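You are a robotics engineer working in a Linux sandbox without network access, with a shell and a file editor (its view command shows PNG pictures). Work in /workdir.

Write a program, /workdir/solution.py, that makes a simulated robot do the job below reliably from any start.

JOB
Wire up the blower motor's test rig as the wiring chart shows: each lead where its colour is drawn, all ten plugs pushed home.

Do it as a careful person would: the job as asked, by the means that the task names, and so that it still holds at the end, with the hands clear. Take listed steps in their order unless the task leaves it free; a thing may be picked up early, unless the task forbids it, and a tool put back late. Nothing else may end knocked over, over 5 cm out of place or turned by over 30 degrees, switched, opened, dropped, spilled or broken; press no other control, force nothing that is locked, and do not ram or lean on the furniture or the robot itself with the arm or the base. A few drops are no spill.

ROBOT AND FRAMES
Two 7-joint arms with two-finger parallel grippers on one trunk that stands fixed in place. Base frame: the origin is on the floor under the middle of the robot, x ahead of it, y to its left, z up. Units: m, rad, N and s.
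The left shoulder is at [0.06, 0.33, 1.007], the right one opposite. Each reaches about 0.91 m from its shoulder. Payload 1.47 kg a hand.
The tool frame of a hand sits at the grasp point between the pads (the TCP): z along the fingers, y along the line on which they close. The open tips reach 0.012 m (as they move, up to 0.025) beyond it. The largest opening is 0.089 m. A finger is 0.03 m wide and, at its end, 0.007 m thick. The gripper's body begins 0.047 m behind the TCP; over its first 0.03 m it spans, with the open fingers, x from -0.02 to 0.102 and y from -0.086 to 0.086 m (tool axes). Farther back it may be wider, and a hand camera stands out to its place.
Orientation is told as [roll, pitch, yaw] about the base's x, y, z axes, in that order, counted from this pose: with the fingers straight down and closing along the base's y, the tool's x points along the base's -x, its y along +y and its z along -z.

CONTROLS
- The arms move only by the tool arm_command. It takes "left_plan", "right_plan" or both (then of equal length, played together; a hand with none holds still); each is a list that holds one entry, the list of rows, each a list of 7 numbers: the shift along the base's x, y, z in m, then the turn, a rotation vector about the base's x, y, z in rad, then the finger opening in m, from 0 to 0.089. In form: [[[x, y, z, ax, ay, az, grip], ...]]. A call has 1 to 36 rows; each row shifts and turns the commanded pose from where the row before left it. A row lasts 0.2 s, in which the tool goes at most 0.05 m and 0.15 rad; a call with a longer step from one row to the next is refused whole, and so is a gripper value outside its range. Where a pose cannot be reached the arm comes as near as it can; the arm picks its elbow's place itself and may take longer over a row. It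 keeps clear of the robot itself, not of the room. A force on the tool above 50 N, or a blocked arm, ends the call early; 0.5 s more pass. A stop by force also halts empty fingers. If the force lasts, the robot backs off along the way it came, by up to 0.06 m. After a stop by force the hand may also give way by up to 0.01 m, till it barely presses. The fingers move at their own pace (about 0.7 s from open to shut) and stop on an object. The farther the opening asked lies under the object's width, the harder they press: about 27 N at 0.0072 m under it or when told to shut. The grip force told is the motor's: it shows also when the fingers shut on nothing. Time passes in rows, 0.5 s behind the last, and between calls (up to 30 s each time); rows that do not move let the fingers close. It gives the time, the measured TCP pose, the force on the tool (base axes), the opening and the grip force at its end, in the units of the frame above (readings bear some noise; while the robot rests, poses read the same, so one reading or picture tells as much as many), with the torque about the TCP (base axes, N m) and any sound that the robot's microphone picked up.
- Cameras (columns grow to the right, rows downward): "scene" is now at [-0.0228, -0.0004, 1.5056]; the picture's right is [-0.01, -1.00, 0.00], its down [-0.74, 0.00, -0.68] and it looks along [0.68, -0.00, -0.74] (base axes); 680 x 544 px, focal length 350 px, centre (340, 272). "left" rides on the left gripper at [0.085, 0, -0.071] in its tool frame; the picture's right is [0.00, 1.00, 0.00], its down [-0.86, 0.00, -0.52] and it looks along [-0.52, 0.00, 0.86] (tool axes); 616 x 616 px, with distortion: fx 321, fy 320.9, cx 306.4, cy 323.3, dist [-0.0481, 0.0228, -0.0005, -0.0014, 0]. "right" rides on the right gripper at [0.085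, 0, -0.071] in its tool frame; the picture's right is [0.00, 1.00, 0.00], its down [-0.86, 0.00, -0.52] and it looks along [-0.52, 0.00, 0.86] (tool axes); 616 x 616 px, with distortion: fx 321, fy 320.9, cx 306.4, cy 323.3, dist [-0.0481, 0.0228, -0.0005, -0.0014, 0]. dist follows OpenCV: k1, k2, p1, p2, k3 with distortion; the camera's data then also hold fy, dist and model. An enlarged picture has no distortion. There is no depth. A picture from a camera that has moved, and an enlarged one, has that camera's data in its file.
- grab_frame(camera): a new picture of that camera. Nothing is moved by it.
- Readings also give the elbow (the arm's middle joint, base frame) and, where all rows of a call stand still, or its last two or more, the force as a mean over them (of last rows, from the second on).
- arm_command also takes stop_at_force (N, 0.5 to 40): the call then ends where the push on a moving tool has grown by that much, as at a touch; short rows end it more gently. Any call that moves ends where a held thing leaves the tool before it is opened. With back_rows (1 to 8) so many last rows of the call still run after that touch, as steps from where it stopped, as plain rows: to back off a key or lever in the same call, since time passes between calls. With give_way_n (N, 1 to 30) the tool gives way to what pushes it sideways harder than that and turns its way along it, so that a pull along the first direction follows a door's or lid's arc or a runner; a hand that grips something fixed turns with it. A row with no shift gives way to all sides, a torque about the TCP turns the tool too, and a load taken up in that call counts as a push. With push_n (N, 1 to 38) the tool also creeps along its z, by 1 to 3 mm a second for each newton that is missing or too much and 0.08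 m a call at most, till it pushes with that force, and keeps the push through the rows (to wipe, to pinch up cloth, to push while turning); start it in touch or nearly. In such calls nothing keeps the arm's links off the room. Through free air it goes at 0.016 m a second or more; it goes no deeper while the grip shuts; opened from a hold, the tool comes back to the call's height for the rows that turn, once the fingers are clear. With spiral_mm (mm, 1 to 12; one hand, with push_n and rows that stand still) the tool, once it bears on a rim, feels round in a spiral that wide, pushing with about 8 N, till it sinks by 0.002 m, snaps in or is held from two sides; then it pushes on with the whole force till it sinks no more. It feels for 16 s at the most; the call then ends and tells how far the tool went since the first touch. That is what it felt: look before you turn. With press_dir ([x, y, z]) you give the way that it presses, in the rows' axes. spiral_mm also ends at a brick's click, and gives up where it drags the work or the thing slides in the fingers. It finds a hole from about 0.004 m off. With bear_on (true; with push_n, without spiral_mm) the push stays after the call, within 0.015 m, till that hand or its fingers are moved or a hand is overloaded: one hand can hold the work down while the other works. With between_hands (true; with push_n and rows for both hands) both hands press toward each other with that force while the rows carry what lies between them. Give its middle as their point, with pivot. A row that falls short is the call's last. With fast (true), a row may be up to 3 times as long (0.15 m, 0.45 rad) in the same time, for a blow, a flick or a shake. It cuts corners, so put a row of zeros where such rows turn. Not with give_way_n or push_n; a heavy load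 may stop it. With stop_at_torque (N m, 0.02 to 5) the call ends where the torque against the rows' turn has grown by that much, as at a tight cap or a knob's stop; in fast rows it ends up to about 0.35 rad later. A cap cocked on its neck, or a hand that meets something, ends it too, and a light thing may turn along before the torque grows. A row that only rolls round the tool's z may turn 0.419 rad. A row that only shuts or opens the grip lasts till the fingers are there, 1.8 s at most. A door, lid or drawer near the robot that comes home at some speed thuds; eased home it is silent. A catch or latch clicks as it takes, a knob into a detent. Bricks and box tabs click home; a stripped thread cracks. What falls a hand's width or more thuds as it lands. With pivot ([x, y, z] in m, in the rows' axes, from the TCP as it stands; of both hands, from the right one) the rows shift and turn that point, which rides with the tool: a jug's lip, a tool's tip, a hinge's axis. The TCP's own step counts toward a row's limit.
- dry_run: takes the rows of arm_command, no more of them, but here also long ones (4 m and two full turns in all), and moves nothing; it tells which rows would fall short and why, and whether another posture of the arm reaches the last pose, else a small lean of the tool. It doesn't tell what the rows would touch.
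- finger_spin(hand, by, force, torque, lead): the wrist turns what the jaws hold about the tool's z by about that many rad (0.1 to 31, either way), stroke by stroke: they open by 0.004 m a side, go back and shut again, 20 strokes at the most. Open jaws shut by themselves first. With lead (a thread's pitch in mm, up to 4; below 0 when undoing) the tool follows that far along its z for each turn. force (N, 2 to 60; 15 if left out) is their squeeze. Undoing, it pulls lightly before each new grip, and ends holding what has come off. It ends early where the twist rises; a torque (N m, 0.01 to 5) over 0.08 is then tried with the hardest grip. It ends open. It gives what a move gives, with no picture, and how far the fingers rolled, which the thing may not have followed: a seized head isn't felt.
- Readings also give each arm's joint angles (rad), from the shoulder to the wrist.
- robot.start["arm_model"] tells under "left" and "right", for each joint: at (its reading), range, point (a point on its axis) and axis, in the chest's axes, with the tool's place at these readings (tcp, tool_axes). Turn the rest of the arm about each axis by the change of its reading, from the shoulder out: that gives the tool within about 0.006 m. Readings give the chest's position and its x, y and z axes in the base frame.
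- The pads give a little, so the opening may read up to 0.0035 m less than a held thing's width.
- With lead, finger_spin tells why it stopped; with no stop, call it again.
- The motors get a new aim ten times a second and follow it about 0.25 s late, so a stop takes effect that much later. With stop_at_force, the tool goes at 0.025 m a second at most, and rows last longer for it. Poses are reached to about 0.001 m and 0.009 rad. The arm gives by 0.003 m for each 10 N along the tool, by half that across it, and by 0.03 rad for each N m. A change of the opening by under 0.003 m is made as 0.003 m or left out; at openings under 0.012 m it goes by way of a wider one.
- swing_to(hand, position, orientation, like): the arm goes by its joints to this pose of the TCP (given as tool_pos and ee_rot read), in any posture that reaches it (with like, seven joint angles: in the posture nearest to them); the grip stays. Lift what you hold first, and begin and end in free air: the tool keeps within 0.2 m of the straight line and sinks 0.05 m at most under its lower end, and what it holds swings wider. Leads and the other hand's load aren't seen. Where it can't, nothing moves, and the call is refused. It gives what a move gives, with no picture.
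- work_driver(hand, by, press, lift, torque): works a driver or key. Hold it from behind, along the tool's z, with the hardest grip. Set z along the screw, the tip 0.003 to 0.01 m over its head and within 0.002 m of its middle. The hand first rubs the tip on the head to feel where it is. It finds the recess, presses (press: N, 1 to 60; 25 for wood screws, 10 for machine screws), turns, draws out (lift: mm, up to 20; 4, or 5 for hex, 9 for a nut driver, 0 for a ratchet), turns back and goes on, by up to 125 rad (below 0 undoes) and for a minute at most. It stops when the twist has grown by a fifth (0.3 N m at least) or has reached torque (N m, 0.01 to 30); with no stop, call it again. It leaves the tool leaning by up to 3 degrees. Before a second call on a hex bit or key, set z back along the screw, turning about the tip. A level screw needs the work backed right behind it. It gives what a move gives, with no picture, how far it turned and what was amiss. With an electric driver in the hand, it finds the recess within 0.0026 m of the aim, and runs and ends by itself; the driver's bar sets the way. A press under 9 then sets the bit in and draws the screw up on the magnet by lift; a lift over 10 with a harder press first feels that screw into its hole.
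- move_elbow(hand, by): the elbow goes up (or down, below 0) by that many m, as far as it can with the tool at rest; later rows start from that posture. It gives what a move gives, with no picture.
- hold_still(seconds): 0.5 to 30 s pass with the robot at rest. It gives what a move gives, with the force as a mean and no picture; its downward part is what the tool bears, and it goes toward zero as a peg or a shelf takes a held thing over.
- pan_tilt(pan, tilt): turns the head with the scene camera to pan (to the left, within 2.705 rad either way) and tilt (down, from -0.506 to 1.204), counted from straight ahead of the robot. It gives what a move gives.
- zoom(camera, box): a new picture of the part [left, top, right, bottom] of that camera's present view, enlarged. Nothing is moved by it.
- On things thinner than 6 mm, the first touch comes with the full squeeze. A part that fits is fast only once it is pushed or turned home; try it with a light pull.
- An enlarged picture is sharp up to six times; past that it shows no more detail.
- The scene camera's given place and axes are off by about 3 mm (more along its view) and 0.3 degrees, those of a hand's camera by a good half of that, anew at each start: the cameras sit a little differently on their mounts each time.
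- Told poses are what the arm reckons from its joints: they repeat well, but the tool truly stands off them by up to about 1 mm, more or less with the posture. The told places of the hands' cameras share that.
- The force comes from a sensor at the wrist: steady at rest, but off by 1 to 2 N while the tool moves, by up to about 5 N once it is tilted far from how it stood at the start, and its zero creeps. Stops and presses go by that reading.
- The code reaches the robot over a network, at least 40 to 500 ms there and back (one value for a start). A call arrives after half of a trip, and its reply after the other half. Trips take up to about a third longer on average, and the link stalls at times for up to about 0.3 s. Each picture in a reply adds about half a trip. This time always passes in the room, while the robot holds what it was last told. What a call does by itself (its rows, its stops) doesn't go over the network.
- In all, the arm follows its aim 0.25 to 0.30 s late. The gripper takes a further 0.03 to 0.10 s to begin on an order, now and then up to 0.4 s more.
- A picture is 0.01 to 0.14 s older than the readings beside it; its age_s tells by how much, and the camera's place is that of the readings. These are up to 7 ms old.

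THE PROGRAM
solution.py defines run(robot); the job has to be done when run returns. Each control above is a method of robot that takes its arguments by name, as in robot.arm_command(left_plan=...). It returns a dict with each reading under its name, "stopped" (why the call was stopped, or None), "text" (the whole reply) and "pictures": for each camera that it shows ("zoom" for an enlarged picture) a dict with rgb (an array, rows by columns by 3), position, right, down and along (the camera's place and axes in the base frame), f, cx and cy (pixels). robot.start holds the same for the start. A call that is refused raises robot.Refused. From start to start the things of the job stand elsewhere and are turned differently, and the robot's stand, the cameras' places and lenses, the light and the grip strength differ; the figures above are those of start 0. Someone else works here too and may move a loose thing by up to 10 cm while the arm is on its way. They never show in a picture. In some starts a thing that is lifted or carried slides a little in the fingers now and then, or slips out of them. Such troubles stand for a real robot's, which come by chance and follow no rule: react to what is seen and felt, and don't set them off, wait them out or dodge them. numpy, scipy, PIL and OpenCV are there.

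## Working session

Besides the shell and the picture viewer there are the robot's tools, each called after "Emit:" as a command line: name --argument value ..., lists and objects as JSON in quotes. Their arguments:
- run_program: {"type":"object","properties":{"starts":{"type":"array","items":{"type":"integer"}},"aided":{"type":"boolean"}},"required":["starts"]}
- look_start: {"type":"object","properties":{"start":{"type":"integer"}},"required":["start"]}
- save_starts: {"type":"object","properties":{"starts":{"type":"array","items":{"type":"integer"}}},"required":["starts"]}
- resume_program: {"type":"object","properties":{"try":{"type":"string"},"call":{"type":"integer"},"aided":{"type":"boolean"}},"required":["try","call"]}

Start 0 reads:
clock: 0.0
left_tool_pos: [0.4227, 0.1887, 1.0109]
left_ee_rot: [0.0, 0.0, 0.0]
left_contact_force: [0.0, 0.0, 0.0]
left_ft_torque: [0.0, 0.0, 0.0]
left_finger_gap: 0.0888
left_finger_force: 0.1
left_joint angles: [0.672, -0.307, -0.265, 2.217, -0.086, 1.223, -2.695]
left_elbow: [0.037, 0.366, 1.302]
right_tool_pos: [0.368, -0.134, 1.0937]
right_ee_rot: [0.0, 0.002, -0.002]
right_contact_force: [0.0, 0.0, 0.0]
right_ft_torque: [0.0, 0.0, 0.0]
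right_finger_gap: 0.0888
right_finger_force: 0.1
right_joint angles: [1.031, -0.41, -0.365, 2.049, -0.143, 1.482, -2.431]
right_elbow: [0.039, -0.401, 1.295]
chest position: [-0.0002, 0.0002, 1.0071]
chest axes: [[1.0, 0.0, 0.0], [0.0, 1.0, 0.0], [0.0, 0.0, 1.0]]
head pan, tilt: [-0.005, 0.829]
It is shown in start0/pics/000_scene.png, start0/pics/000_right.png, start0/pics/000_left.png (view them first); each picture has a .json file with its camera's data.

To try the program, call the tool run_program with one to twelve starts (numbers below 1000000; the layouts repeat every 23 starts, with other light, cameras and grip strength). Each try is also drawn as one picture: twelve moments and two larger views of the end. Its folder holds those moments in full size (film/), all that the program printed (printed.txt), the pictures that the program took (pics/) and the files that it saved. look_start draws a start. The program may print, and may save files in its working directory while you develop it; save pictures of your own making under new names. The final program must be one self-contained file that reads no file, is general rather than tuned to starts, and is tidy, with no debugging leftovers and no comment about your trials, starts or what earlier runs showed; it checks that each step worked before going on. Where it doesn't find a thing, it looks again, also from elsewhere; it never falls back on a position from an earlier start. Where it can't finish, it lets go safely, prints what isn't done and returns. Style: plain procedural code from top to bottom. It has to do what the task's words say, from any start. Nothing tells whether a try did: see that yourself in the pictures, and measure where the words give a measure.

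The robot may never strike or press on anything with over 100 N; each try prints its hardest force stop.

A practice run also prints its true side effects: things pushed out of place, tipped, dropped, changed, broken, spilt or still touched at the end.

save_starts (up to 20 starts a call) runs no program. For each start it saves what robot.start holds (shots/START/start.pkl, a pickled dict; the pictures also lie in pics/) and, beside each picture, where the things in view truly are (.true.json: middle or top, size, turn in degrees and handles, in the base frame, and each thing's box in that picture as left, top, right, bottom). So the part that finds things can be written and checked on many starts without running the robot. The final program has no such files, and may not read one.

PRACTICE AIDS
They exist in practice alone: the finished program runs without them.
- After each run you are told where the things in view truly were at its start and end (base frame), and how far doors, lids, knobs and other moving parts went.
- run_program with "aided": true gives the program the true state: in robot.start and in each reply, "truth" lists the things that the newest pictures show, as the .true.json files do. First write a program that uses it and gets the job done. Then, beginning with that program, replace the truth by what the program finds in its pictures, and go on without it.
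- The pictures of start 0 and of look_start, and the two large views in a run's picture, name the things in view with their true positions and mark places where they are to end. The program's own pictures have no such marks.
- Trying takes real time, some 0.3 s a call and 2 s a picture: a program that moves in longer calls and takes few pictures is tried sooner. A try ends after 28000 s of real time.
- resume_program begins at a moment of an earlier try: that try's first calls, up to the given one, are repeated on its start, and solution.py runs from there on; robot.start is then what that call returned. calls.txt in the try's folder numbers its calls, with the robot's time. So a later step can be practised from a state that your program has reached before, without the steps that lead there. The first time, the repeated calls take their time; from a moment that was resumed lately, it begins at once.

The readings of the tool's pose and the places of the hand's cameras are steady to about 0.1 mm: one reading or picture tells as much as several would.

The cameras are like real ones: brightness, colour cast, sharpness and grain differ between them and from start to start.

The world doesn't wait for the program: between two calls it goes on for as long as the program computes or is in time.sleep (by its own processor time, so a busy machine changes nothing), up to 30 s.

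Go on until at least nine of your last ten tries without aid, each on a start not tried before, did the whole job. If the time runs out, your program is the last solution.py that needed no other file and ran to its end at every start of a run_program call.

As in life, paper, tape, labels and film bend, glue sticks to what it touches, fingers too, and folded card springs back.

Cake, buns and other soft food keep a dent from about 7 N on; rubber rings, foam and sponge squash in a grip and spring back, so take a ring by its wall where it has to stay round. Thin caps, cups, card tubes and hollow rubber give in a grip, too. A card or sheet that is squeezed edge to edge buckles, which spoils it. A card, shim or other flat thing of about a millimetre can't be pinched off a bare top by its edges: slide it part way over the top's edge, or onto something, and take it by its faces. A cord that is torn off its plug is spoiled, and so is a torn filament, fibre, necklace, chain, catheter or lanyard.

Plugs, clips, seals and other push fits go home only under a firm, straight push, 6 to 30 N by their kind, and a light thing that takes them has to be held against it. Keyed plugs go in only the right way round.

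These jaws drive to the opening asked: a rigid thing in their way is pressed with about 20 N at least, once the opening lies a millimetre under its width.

```bash
cd /workdir; ls -laR . | head -50; cat start0/pics/*.json; nproc; free -g; python3 -c "import cv2, scipy, numpy; print(cv2.__version__, scipy.__version__, numpy.__version__)"; pip list 2>/dev/null
```

```text
.:
total 16
drwxr-xr-x  4 agent agent 4096 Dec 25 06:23 .
drwxr-xr-x 22 root  root  4096 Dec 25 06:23 ..
drwxr-xr-x  2 agent agent 4096 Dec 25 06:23 pics
drwxr-xr-x  3 agent agent 4096 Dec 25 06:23 start0

./pics:
total 8
drwxr-xr-x 2 agent agent 4096 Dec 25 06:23 .
drwxr-xr-x 4 agent agent 4096 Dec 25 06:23 ..

./start0:
total 12
drwxr-xr-x 3 agent agent 4096 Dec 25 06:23 .
drwxr-xr-x 4 agent agent 4096 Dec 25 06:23 ..
drwxr-xr-x 2 agent agent 4096 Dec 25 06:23 pics

./start0/pics:
total 1444
drwxr-xr-x 2 agent agent   4096 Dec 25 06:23 .
drwxr-xr-x 3 agent agent   4096 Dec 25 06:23 ..
-rw-r--r-- 1 agent agent    276 Jan  1  1970 000_left.json
-rw-r--r-- 1 agent agent 418190 Jan  1  1970 000_left.png
-rw-r--r-- 1 agent agent    273 Jan  1  1970 000_right.json
-rw-r--r-- 1 agent agent 458578 Jan  1  1970 000_right.png
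-rw-r--r-- 1 agent agent    196 Jan  1  1970 000_scene.json
-rw-r--r-- 1 agent agent 573922 Jan  1  1970 000_scene.png
{"position": [0.3381, 0.1886, 1.0819], "right": [-0.0019, 1.0, -0.0003], "down": [0.8562, 0.0017, 0.5166], "along": [0.5166, 0.0007, -0.8562], "f": 321.0, "cx": 306.4, "cy": 323.3, "fy": 320.9, "dist": [-0.0481, 0.0228, -0.0005, -0.0014, 0], "model": "radial", "age_s": 0.055}{"position": [0.2832, -0.1335, 1.165], "right": [0.0008, 1.0, -0.0012], "down": [0.8568, -0.0, 0.5157], "along": [0.5157, -0.0015, -0.8568], "f": 321.0, "cx": 306.4, "cy": 323.3, "fy": 320.9, "dist": [-0.0481, 0.0228, -0.0005, -0.0014, 0], "model": "radial", "age_s": 0.03}{"position": [-0.0228, -0.0004, 1.5056], "right": [-0.0051, -1.0, 0.0], "down": [-0.7369, 0.0038, -0.676], "along": [0.676, -0.0034, -0.7369], "f": 350.4, "cx": 340.0, "cy": 272.0, "age_s": 0.052}2
               total        used        free      shared  buff/cache   available
Mem:               3           0           3           0           0           3
Swap:              0           0           0
4.12.0 1.16.1 2.3.5
```

View /workdir/start0/pics/000_scene.png

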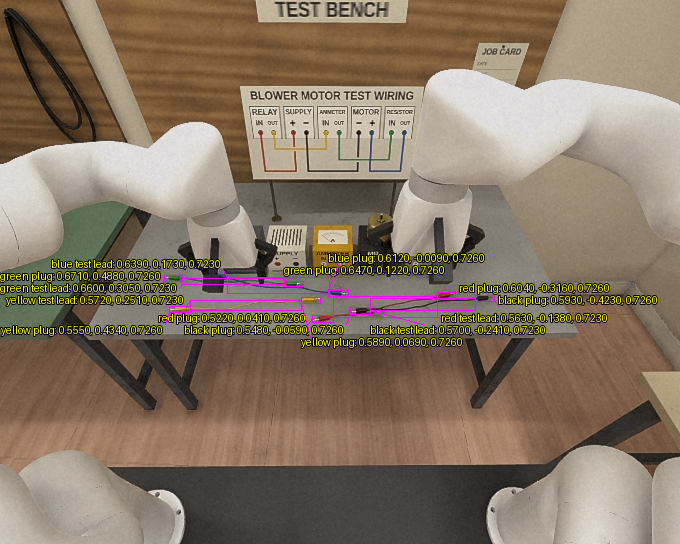

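View /workdir/start0/pics/000_right.png

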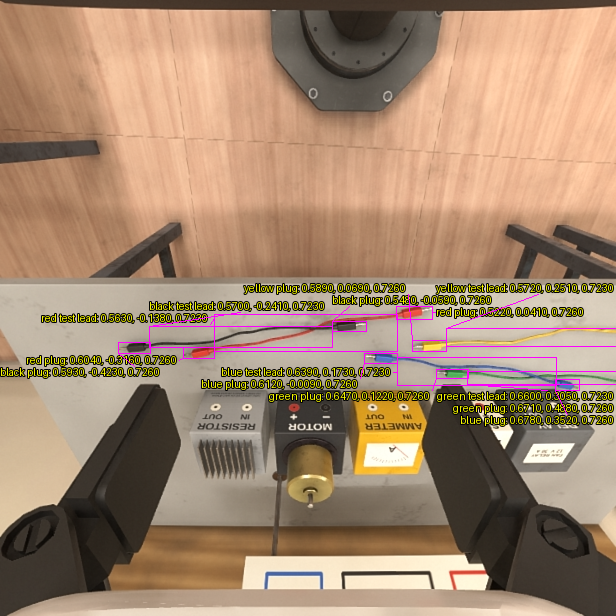

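View /workdir/start0/pics/000_left.png

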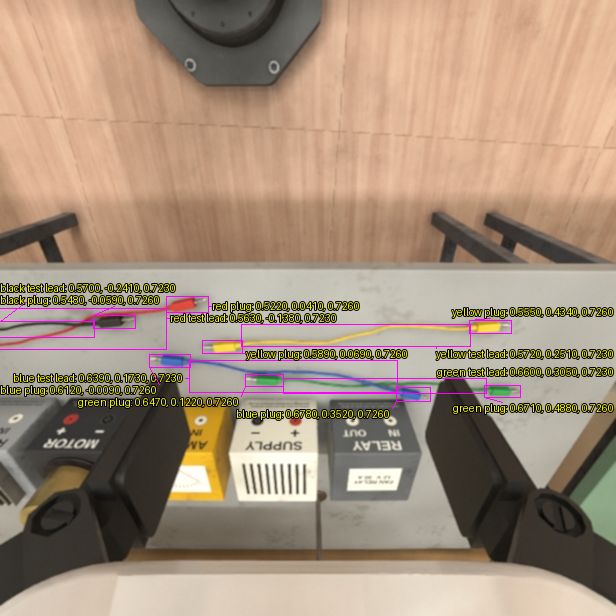

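Emit:
save_starts --starts '[0,1,2,3,4,5,6,7,8,9,10,11]'

```text
shots/0: start.pkl, pics/000_scene.true.json, pics/000_right.true.json, pics/000_left.true.json
shots/1: start.pkl, pics/000_scene.true.json, pics/000_right.true.json, pics/000_left.true.json
shots/2: start.pkl, pics/000_scene.true.json, pics/000_right.true.json, pics/000_left.true.json
shots/3: start.pkl, pics/000_scene.true.json, pics/000_right.true.json, pics/000_left.true.json
shots/4: start.pkl, pics/000_scene.true.json, pics/000_right.true.json, pics/000_left.true.json
shots/5: start.pkl, pics/000_scene.true.json, pics/000_right.true.json, pics/000_left.true.json
shots/6: start.pkl, pics/000_scene.true.json, pics/000_right.true.json, pics/000_left.true.json
shots/7: start.pkl, pics/000_scene.true.json, pics/000_right.true.json, pics/000_left.true.json
shots/8: start.pkl, pics/000_scene.true.json, pics/000_right.true.json, pics/000_left.true.json
shots/9: start.pkl, pics/000_scene.true.json, pics/000_right.true.json, pics/000_left.true.json
shots/10: start.pkl, pics/000_scene.true.json, pics/000_right.true.json, pics/000_left.true.json
shots/11: start.pkl, pics/000_scene.true.json, pics/000_right.true.json, pics/000_left.true.json
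```

```bash
cd /workdir; ls -R shots/0; cat shots/0/pics/000_scene.true.json; python3 -c "
import pickle
d=pickle.load(open('shots/0/start.pkl','rb'))
for k,v in d.items():
    if k=='pictures':
        for c,p in v.items(): print(c,{a:(b if a!='rgb' else b.shape) for a,b in p.items()})
    else: print(k,':',repr(v))
"
```

```text
shots/0:
pics
start.pkl

shots/0/pics:
000_left.json
000_left.png
000_left.true.json
000_right.json
000_right.png
000_right.true.json
000_scene.json
000_scene.png
000_scene.true.json
{"time_s": 0.0, "things": [{"name": "green test lead", "centre": [0.66, 0.305, 0.723], "corners": [[0.669, 0.459, 0.726], [0.649, 0.151, 0.726], [0.649, 0.151, 0.726], [0.669, 0.459, 0.726]], "top_z": 0.726, "box": [182, 278, 284, 284]}, {"name": "green plug", "centre": [0.671, 0.488, 0.726], "size": [0.012, 0.012, 0.047], "yaw": -4.0, "tilt": 90, "foot_top_z": [0.72, 0.732], "box": [164, 275, 182, 281]}, {"name": "green plug", "centre": [0.647, 0.122, 0.726], "size": [0.012, 0.012, 0.047], "yaw": 176.0, "tilt": 90, "foot_top_z": [0.72, 0.732], "box": [284, 281, 303, 286]}, {"name": "red test lead", "centre": [0.563, -0.138, 0.723], "corners": [[0.529, 0.013, 0.726], [0.529, 0.013, 0.726], [0.598, -0.288, 0.726], [0.598, -0.288, 0.726]], "top_z": 0.726, "box": [333, 296, 437, 317]}, {"name": "red plug", "centre": [0.522, 0.041, 0.726], "size": [0.012, 0.012, 0.047], "yaw": 13.0, "tilt": 90, "foot_top_z": [0.72, 0.732], "box": [312, 315, 333, 322]}, {"name": "red plug", "centre": [0.604, -0.316, 0.726], "size": [0.012, 0.012, 0.047], "yaw": -167.0, "tilt": 90, "foot_top_z": [0.72, 0.732], "box": [437, 292, 455, 299]}, {"name": "blue test lead", "centre": [0.639, 0.173, 0.723], "corners": [[0.669, 0.324, 0.727], [0.616, 0.021, 0.726], [0.616, 0.021, 0.726], [0.669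, 0.324, 0.727]], "top_z": 0.727, "box": [227, 277, 329, 293]}, {"name": "blue plug", "centre": [0.678, 0.352, 0.726], "size": [0.012, 0.012, 0.047], "yaw": -17.0, "tilt": 88, "foot_top_z": [0.719, 0.733]}, {"name": "blue plug", "centre": [0.612, -0.009, 0.726], "size": [0.012, 0.012, 0.047], "yaw": 173.0, "tilt": 90, "foot_top_z": [0.72, 0.732], "box": [328, 290, 348, 296]}, {"name": "black test lead", "centre": [0.57, -0.241, 0.723], "corners": [[0.551, -0.089, 0.727], [0.551, -0.089, 0.727], [0.589, -0.394, 0.726], [0.589, -0.394, 0.726]], "top_z": 0.727, "box": [370, 298, 475, 310]}, {"name": "black plug", "centre": [0.548, -0.059, 0.726], "size": [0.012, 0.012, 0.047], "yaw": 6.0, "tilt": 88, "foot_top_z": [0.719, 0.733], "box": [350, 307, 370, 314]}, {"name": "black plug", "centre": [0.593, -0.423, 0.726], "size": [0.012, 0.012, 0.047], "yaw": -173.0, "tilt": 90, "foot_top_z": [0.72, 0.732], "box": [475, 295, 494, 301]}, {"name": "yellow test lead", "centre": [0.572, 0.251, 0.723], "corners": [[0.558, 0.405, 0.726], [0.558, 0.405, 0.726], [0.586, 0.098, 0.726], [0.586, 0.098, 0.726]], "top_z": 0.726, "box": [190, 300, 301, 310]}, {"name": "yellow plug", "centre": [0.555, 0.434, 0.726], "size": [0.012, 0.012, 0.047], "yaw": 5.0, "tilt": 90, "foot_top_z": [0.72, 0.732], "box": [169, 306, 190, 312]}, {"name": "yellow plug", "centre": [0.589, 0.069, 0.726], "size": [0.012, 0.012, 0.047], "yaw": -175.0, "tilt": 90, "foot_top_z": [0.72, 0.732], "box": [301, 297, 320, 303]}]}stopped : None
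text : 'clock: 0.0\nleft_tool_pos: [0.4227, 0.1887, 1.0109]\nleft_ee_rot: [0.0, 0.0, 0.0]\nleft_contact_force: [0.0, 0.0, 0.0]\nleft_ft_torque: [0.0, 0.0, 0.0]\nleft_finger_gap: 0.0888\nleft_finger_force: 0.1\nleft_joint angles: [0.672, -0.307, -0.265, 2.217, -0.086, 1.223, -2.695]\nleft_elbow: [0.037, 0.366, 1.302]\nright_tool_pos: [0.368, -0.134, 1.0937]\nright_ee_rot: [0.0, 0.002, -0.002]\nright_contact_force: [0.0, 0.0, 0.0]\nright_ft_torque: [0.0, 0.0, 0.0]\nright_finger_gap: 0.0888\nright_finger_force: 0.1\nright_joint angles: [1.031, -0.41, -0.365, 2.049, -0.143, 1.482, -2.431]\nright_elbow: [0.039, -0.401, 1.295]\nchest position: [-0.0002, 0.0002, 1.0071]\nchest axes: [[1.0, 0.0, 0.0], [0.0, 1.0, 0.0], [0.0, 0.0, 1.0]]\nhead pan, tilt: [-0.005, 0.829]'
clock : 0.0
left_tool_pos : [0.4227, 0.1887, 1.0109]
left_ee_rot : [0.0, 0.0, 0.0]
left_contact_force : [0.0, 0.0, 0.0]
left_ft_torque : [0.0, 0.0, 0.0]
left_finger_gap : 0.0888
left_finger_force : 0.1
left_joint angles : [0.672, -0.307, -0.265, 2.217, -0.086, 1.223, -2.695]
left_elbow : [0.037, 0.366, 1.302]
right_tool_pos : [0.368, -0.134, 1.0937]
right_ee_rot : [0.0, 0.002, -0.002]
right_contact_force : [0.0, 0.0, 0.0]
right_ft_torque : [0.0, 0.0, 0.0]
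right_finger_gap : 0.0888
right_finger_force : 0.1
right_joint angles : [1.031, -0.41, -0.365, 2.049, -0.143, 1.482, -2.431]
right_elbow : [0.039, -0.401, 1.295]
chest position : [-0.0002, 0.0002, 1.0071]
chest axes : [[1.0, 0.0, 0.0], [0.0, 1.0, 0.0], [0.0, 0.0, 1.0]]
head pan, tilt : [-0.005, 0.829]
scene {'position': array([-2.2800e-02, -4.0000e-04,  1.5056e+00]), 'right': array([-0.0051, -1.    ,  0.    ]), 'down': array([-0.7369,  0.0038, -0.676 ]), 'along': array([ 0.676 , -0.0034, -0.7369]), 'f': 350.4, 'cx': 340.0, 'cy': 272.0, 'age_s': 0.052, 'rgb': (544, 680, 3)}
right {'position': array([ 0.2832, -0.1335,  1.165 ]), 'right': array([ 8.0e-04,  1.0e+00, -1.2e-03]), 'down': array([ 0.8568, -0.    ,  0.5157]), 'along': array([ 0.5157, -0.0015, -0.8568]), 'f': 321.0, 'cx': 306.4, 'cy': 323.3, 'fy': 320.9, 'dist': array([-0.0481,  0.0228, -0.0005, -0.0014,  0.    ]), 'model': 'radial', 'age_s': 0.03, 'rgb': (616, 616, 3)}
left {'position': array([0.3381, 0.1886, 1.0819]), 'right': array([-1.9e-03,  1.0e+00, -3.0e-04]), 'down': array([0.8562, 0.0017, 0.5166]), 'along': array([ 5.166e-01,  7.000e-04, -8.562e-01]), 'f': 321.0, 'cx': 306.4, 'cy': 323.3, 'fy': 320.9, 'dist': array([-0.0481,  0.0228, -0.0005, -0.0014,  0.    ]), 'model': 'radial', 'age_s': 0.055, 'rgb': (616, 616, 3)}
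arm_model : {'left': {'at': [0.67125, -0.30665, -0.26564, 2.21587, -0.085, 1.22382, -2.69426], 'range': [[-3.05433, 3.05433], [-2.02458, 2.05949], [-3.05433, 3.05433], [-0.05236, 3.15905], [-3.05433, 3.05433], [-1.65806, 3.10669], [-3.05433, 3.05433]], 'point': [[0.06, 0.33, 0.0], [0.06, 0.33, 0.0], [-0.0092, 0.385, 0.2793], [0.0371, 0.3658, 0.2946], [0.3542, 0.2213, 0.2506], [0.3542, 0.2213, 0.2506], [0.4227, 0.1885, 0.1536]], 'axis': [[0.0, 0.0, -1.0], [0.622, 0.783, 0.0], [0.2363, -0.1877, -0.9534], [0.4043, 0.9112, -0.0792], [-0.8481, 0.4059, 0.3405], [0.4319, 0.9019, 0.0006], [0.0001, -0.0007, 1.0]], 'slides': [False, False, False, False, False, False, False], 'tcp': [0.4227, 0.1886, 0.0038], 'tool_axes': [[-1.0, -0.0007, 0.0001], [-0.0007, 1.0, 0.0007], [-0.0001, 0.0007, -1.0]]}, 'right': {'at': [1.03201, -0.41085, -0.36477, 2.04867, -0.14277, 1.48144, -2.43124], 'range': [[-3.05433, 3.05433], [-2.02458, 2.05949], [-3.05433, 3.05433], [-0.05236, 3.15905], [-3.05433, 3.05433], [-1.65806, 3.10669], [-3.05433, 3.05433]], 'point': [[0.06, -0.33, 0.0], [0.06, -0.33, 0.0], [0.0, -0.4304, 0.2686], [0.0391, -0.4015, 0.2882], [0.3106, -0.1835, 0.3337], [0.3106, -0.1835, 0.3337], [0.3682, -0.134, 0.2366]], 'axis': [[0.0, 0.0, 1.0], [-0.8583, 0.5131, 0.0], [-0.2049, -0.3428, 0.9168], [-0.6341, 0.76, 0.1425], [0.7563, 0.6479, -0.0903], [-0.6505, 0.7595, 0.0007], [-0.0012, -0.0002, -1.0]], 'slides': [False, False, False, False, False, False, False], 'tcp': [0.368, -0.1341, 0.0868], 'tool_axes': [[-1.0, 0.002, 0.0012], [0.002, 1.0, -0.0002], [-0.0012, -0.0002, -1.0]]}}
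```

Emit:
save_starts --starts '[12,13,14,15,16,17,18,19,20,21,22]'

```text
shots/12: start.pkl, pics/000_scene.true.json, pics/000_right.true.json, pics/000_left.true.json
shots/13: start.pkl, pics/000_scene.true.json, pics/000_right.true.json, pics/000_left.true.json
shots/14: start.pkl, pics/000_scene.true.json, pics/000_right.true.json, pics/000_left.true.json
shots/15: start.pkl, pics/000_scene.true.json, pics/000_right.true.json, pics/000_left.true.json
shots/16: start.pkl, pics/000_scene.true.json, pics/000_right.true.json, pics/000_left.true.json
shots/17: start.pkl, pics/000_scene.true.json, pics/000_right.true.json, pics/000_left.true.json
shots/18: start.pkl, pics/000_scene.true.json, pics/000_right.true.json, pics/000_left.true.json
shots/19: start.pkl, pics/000_scene.true.json, pics/000_right.true.json, pics/000_left.true.json
shots/20: start.pkl, pics/000_scene.true.json, pics/000_right.true.json, pics/000_left.true.json
shots/21: start.pkl, pics/000_scene.true.json, pics/000_right.true.json, pics/000_left.true.json
shots/22: start.pkl, pics/000_scene.true.json, pics/000_right.true.json, pics/000_left.true.json
```

```bash
cd /workdir; mkdir -p v; python3 -c "
import pickle, numpy as np, cv2
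ims=[]
for s in range(23):
    d=pickle.load(open(f'shots/{s}/start.pkl','rb'))
    ims.append(d['pictures']['scene']['rgb'])
    print(s,d['left_tool_pos'],d['right_tool_pos'],d['left_ee_rot'],d['right_ee_rot'],d['chest position'],d['head pan, tilt'],d['pictures']['scene']['position'],d['pictures']['scene']['f'],d['pictures']['left']['f'],d['pictures']['right']['f'])
ims.append(ims[0]*0)
for k in range(4):
    a=ims[6*k:6*k+6]
    m=np.vstack([np.hstack(a[:3]),np.hstack(a[3:])])
    cv2.imwrite(f'v/scenes{k}.png',m[...,::-1])
"
```

```text
0 [0.4227, 0.1887, 1.0109] [0.368, -0.134, 1.0937] [0.0, 0.0, 0.0] [0.0, 0.002, -0.002] [-0.0002, 0.0002, 1.0071] [-0.005, 0.829] [-2.2800e-02 -4.0000e-04  1.5056e+00] 350.4 321.0 321.0
1 [0.3783, 0.1008, 1.0903] [0.3996, -0.2334, 1.0919] [0.0, 0.0, 0.0] [0.0, -0.002, 0.0] [-0.0001, 0.0001, 1.0071] [-0.108, 0.84] [-0.0237 -0.0085  1.5047] 272.8 321.0 321.0
2 [0.4069, 0.2208, 1.0871] [0.438, -0.1503, 1.0057] [0.0, 0.0, 0.0] [-0.002, 0.0, -0.003] [0.0001, 0.0001, 1.0071] [0.044, 0.827] [-0.0227  0.0034  1.5057] 297.2 321.0 321.0
3 [0.4227, 0.1883, 1.0322] [0.3811, -0.0892, 1.069] [0.005, -0.003, 0.002] [-0.002, 0.0, 0.0] [-0.0001, -0.0001, 1.007] [0.024, 0.714] [-0.0176  0.0021  1.5149] 334.3 321.0 321.0
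4 [0.4471, 0.1198, 1.026] [0.3626, -0.1474, 1.1006] [0.0, 0.0, 0.0] [0.0, 0.0, 0.0] [0.0001, -0.0002, 1.0071] [-0.028, 0.819] [-0.0223 -0.0023  1.5063] 332.4 321.0 321.0
5 [0.537, 0.3296, 1.0157] [0.3648, -0.1431, 1.0965] [0.002, -0.002, 0.0] [0.0, 0.0, 0.0] [-0.0, -0.0001, 1.007] [0.023, 0.665] [-0.0158  0.002   1.5191] 350.9 321.0 321.0
6 [0.4099, 0.3298, 1.0649] [0.3829, -0.082, 1.076] [0.0, 0.002, -0.002] [0.0, 0.0, 0.0] [-0.0, -0.0, 1.007] [0.115, 0.845] [-0.0241  0.0091  1.5043] 260.3 321.0 321.0
7 [0.3865, 0.3244, 1.0696] [0.3902, -0.0323, 1.0907] [0.0, 0.0, 0.0] [0.0, 0.0, 0.0] [0.0, -0.0001, 1.0069] [0.082, 0.831] [-0.0231  0.0065  1.5054] 290.2 321.0 321.0
8 [0.3851, 0.2559, 1.0696] [0.4616, -0.0333, 1.1015] [0.005, 0.002, -0.002] [0.0, 0.0, 0.0] [0.0001, 0.0001, 1.0071] [0.106, 0.84] [-0.0237  0.0084  1.5047] 351.1 321.0 321.0
9 [0.4382, 0.3044, 1.0404] [0.4603, -0.0491, 1.0261] [-0.002, -0.002, 0.004] [0.0, 0.0, 0.0] [-0.0002, 0.0001, 1.0069] [0.094, 0.82] [-0.0227  0.0075  1.5062] 321.8 321.0 321.0
10 [0.4378, 0.2309, 1.0874] [0.3698, -0.1298, 1.0879] [0.0, 0.0, 0.0] [0.0, 0.0, 0.0] [-0.0002, 0.0002, 1.0069] [0.049, 0.806] [-0.0218  0.0039  1.5073] 254.1 321.0 321.0
11 [0.3876, 0.3124, 1.0776] [0.4561, -0.0797, 1.0254] [0.0, 0.0, 0.0] [0.002, 0.002, -0.002] [0.0, -0.0001, 1.007] [-0.056, 0.887] [-0.0259 -0.0043  1.501 ] 339.9 321.0 321.0
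12 [0.4713, 0.1394, 1.0142] [0.5739, -0.3213, 1.0217] [0.0, -0.002, 0.0] [0.0, 0.002, 0.0] [0.0001, -0.0001, 1.007] [-0.096, 0.881] [-0.0258 -0.0073  1.5016] 326.7 321.0 321.0
13 [0.4158, 0.2036, 1.0197] [0.4522, -0.0976, 1.0399] [-0.001, 0.0, 0.0] [0.0, 0.002, 0.0] [-0.0001, -0.0002, 1.0069] [-0.061, 0.761] [-0.0198 -0.005   1.511 ] 288.8 321.0 321.0
14 [0.4115, 0.212, 1.0667] [0.4391, -0.1472, 1.0396] [0.002, 0.0, 0.0] [0.004, 0.0, -0.003] [-0.0001, -0.0001, 1.007] [0.014, 0.826] [-2.2600e-02  1.1000e-03  1.5058e+00] 261.5 321.0 321.0
15 [0.414, 0.2889, 1.0558] [0.3818, -0.0868, 1.074] [0.0, 0.0, 0.0] [0.0, 0.0, -0.002] [-0.0, 0.0, 1.007] [-0.026, 0.827] [-0.0227 -0.0022  1.5057] 314.6 321.0 321.0
16 [0.4409, 0.3006, 1.0109] [0.4397, -0.1468, 1.029] [0.0, -0.002, 0.002] [0.002, 0.0, -0.003] [-0.0002, -0.0001, 1.0069] [-0.089, 0.841] [-0.0237 -0.0071  1.5045] 281.2 321.0 321.0
17 [0.4238, 0.1862, 1.085] [0.4435, -0.1325, 1.0112] [0.0, 0.0, 0.0] [0.0, 0.0, 0.0] [-0.0, 0.0001, 1.007] [0.045, 0.81] [-0.0219  0.0037  1.5071] 306.5 321.0 321.0
18 [0.4044, 0.2258, 1.0813] [0.3799, -0.0949, 1.0604] [0.0, -0.002, 0.0] [-0.003, 0.0, 0.0] [0.0001, 0.0001, 1.0069] [0.0, 0.826] [-0.0225 -0.      1.5058] 320.8 321.0 321.0
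19 [0.4969, 0.4126, 1.0739] [0.3878, -0.0542, 1.0626] [0.0, 0.0, 0.0] [-0.002, 0.0, 0.0] [-0.0001, -0.0, 1.007] [0.129, 0.829] [-0.0235  0.0102  1.5055] 351.2 321.0 321.0
20 [0.449, 0.2647, 1.1005] [0.4425, -0.1344, 1.0108] [0.0, 0.0, 0.0] [-0.002, 0.0, 0.002] [0.0001, 0.0, 1.007] [-0.049, 0.759] [-0.0196 -0.004   1.5112] 329.2 321.0 321.0
21 [0.424, 0.1852, 1.0702] [0.4014, -0.2289, 1.0914] [0.0, 0.0, 0.0] [0.002, 0.002, 0.0] [-0.0, 0.0002, 1.007] [-0.112, 0.845] [-0.024  -0.0088  1.5043] 304.4 321.0 321.0
22 [0.4457, 0.3621, 1.0149] [0.4528, -0.096, 1.0538] [0.0, 0.0, 0.002] [0.0, 0.0, 0.0] [-0.0001, 0.0001, 1.0069] [0.14, 0.827] [-0.0234  0.011   1.5057] 270.2 321.0 321.0
```

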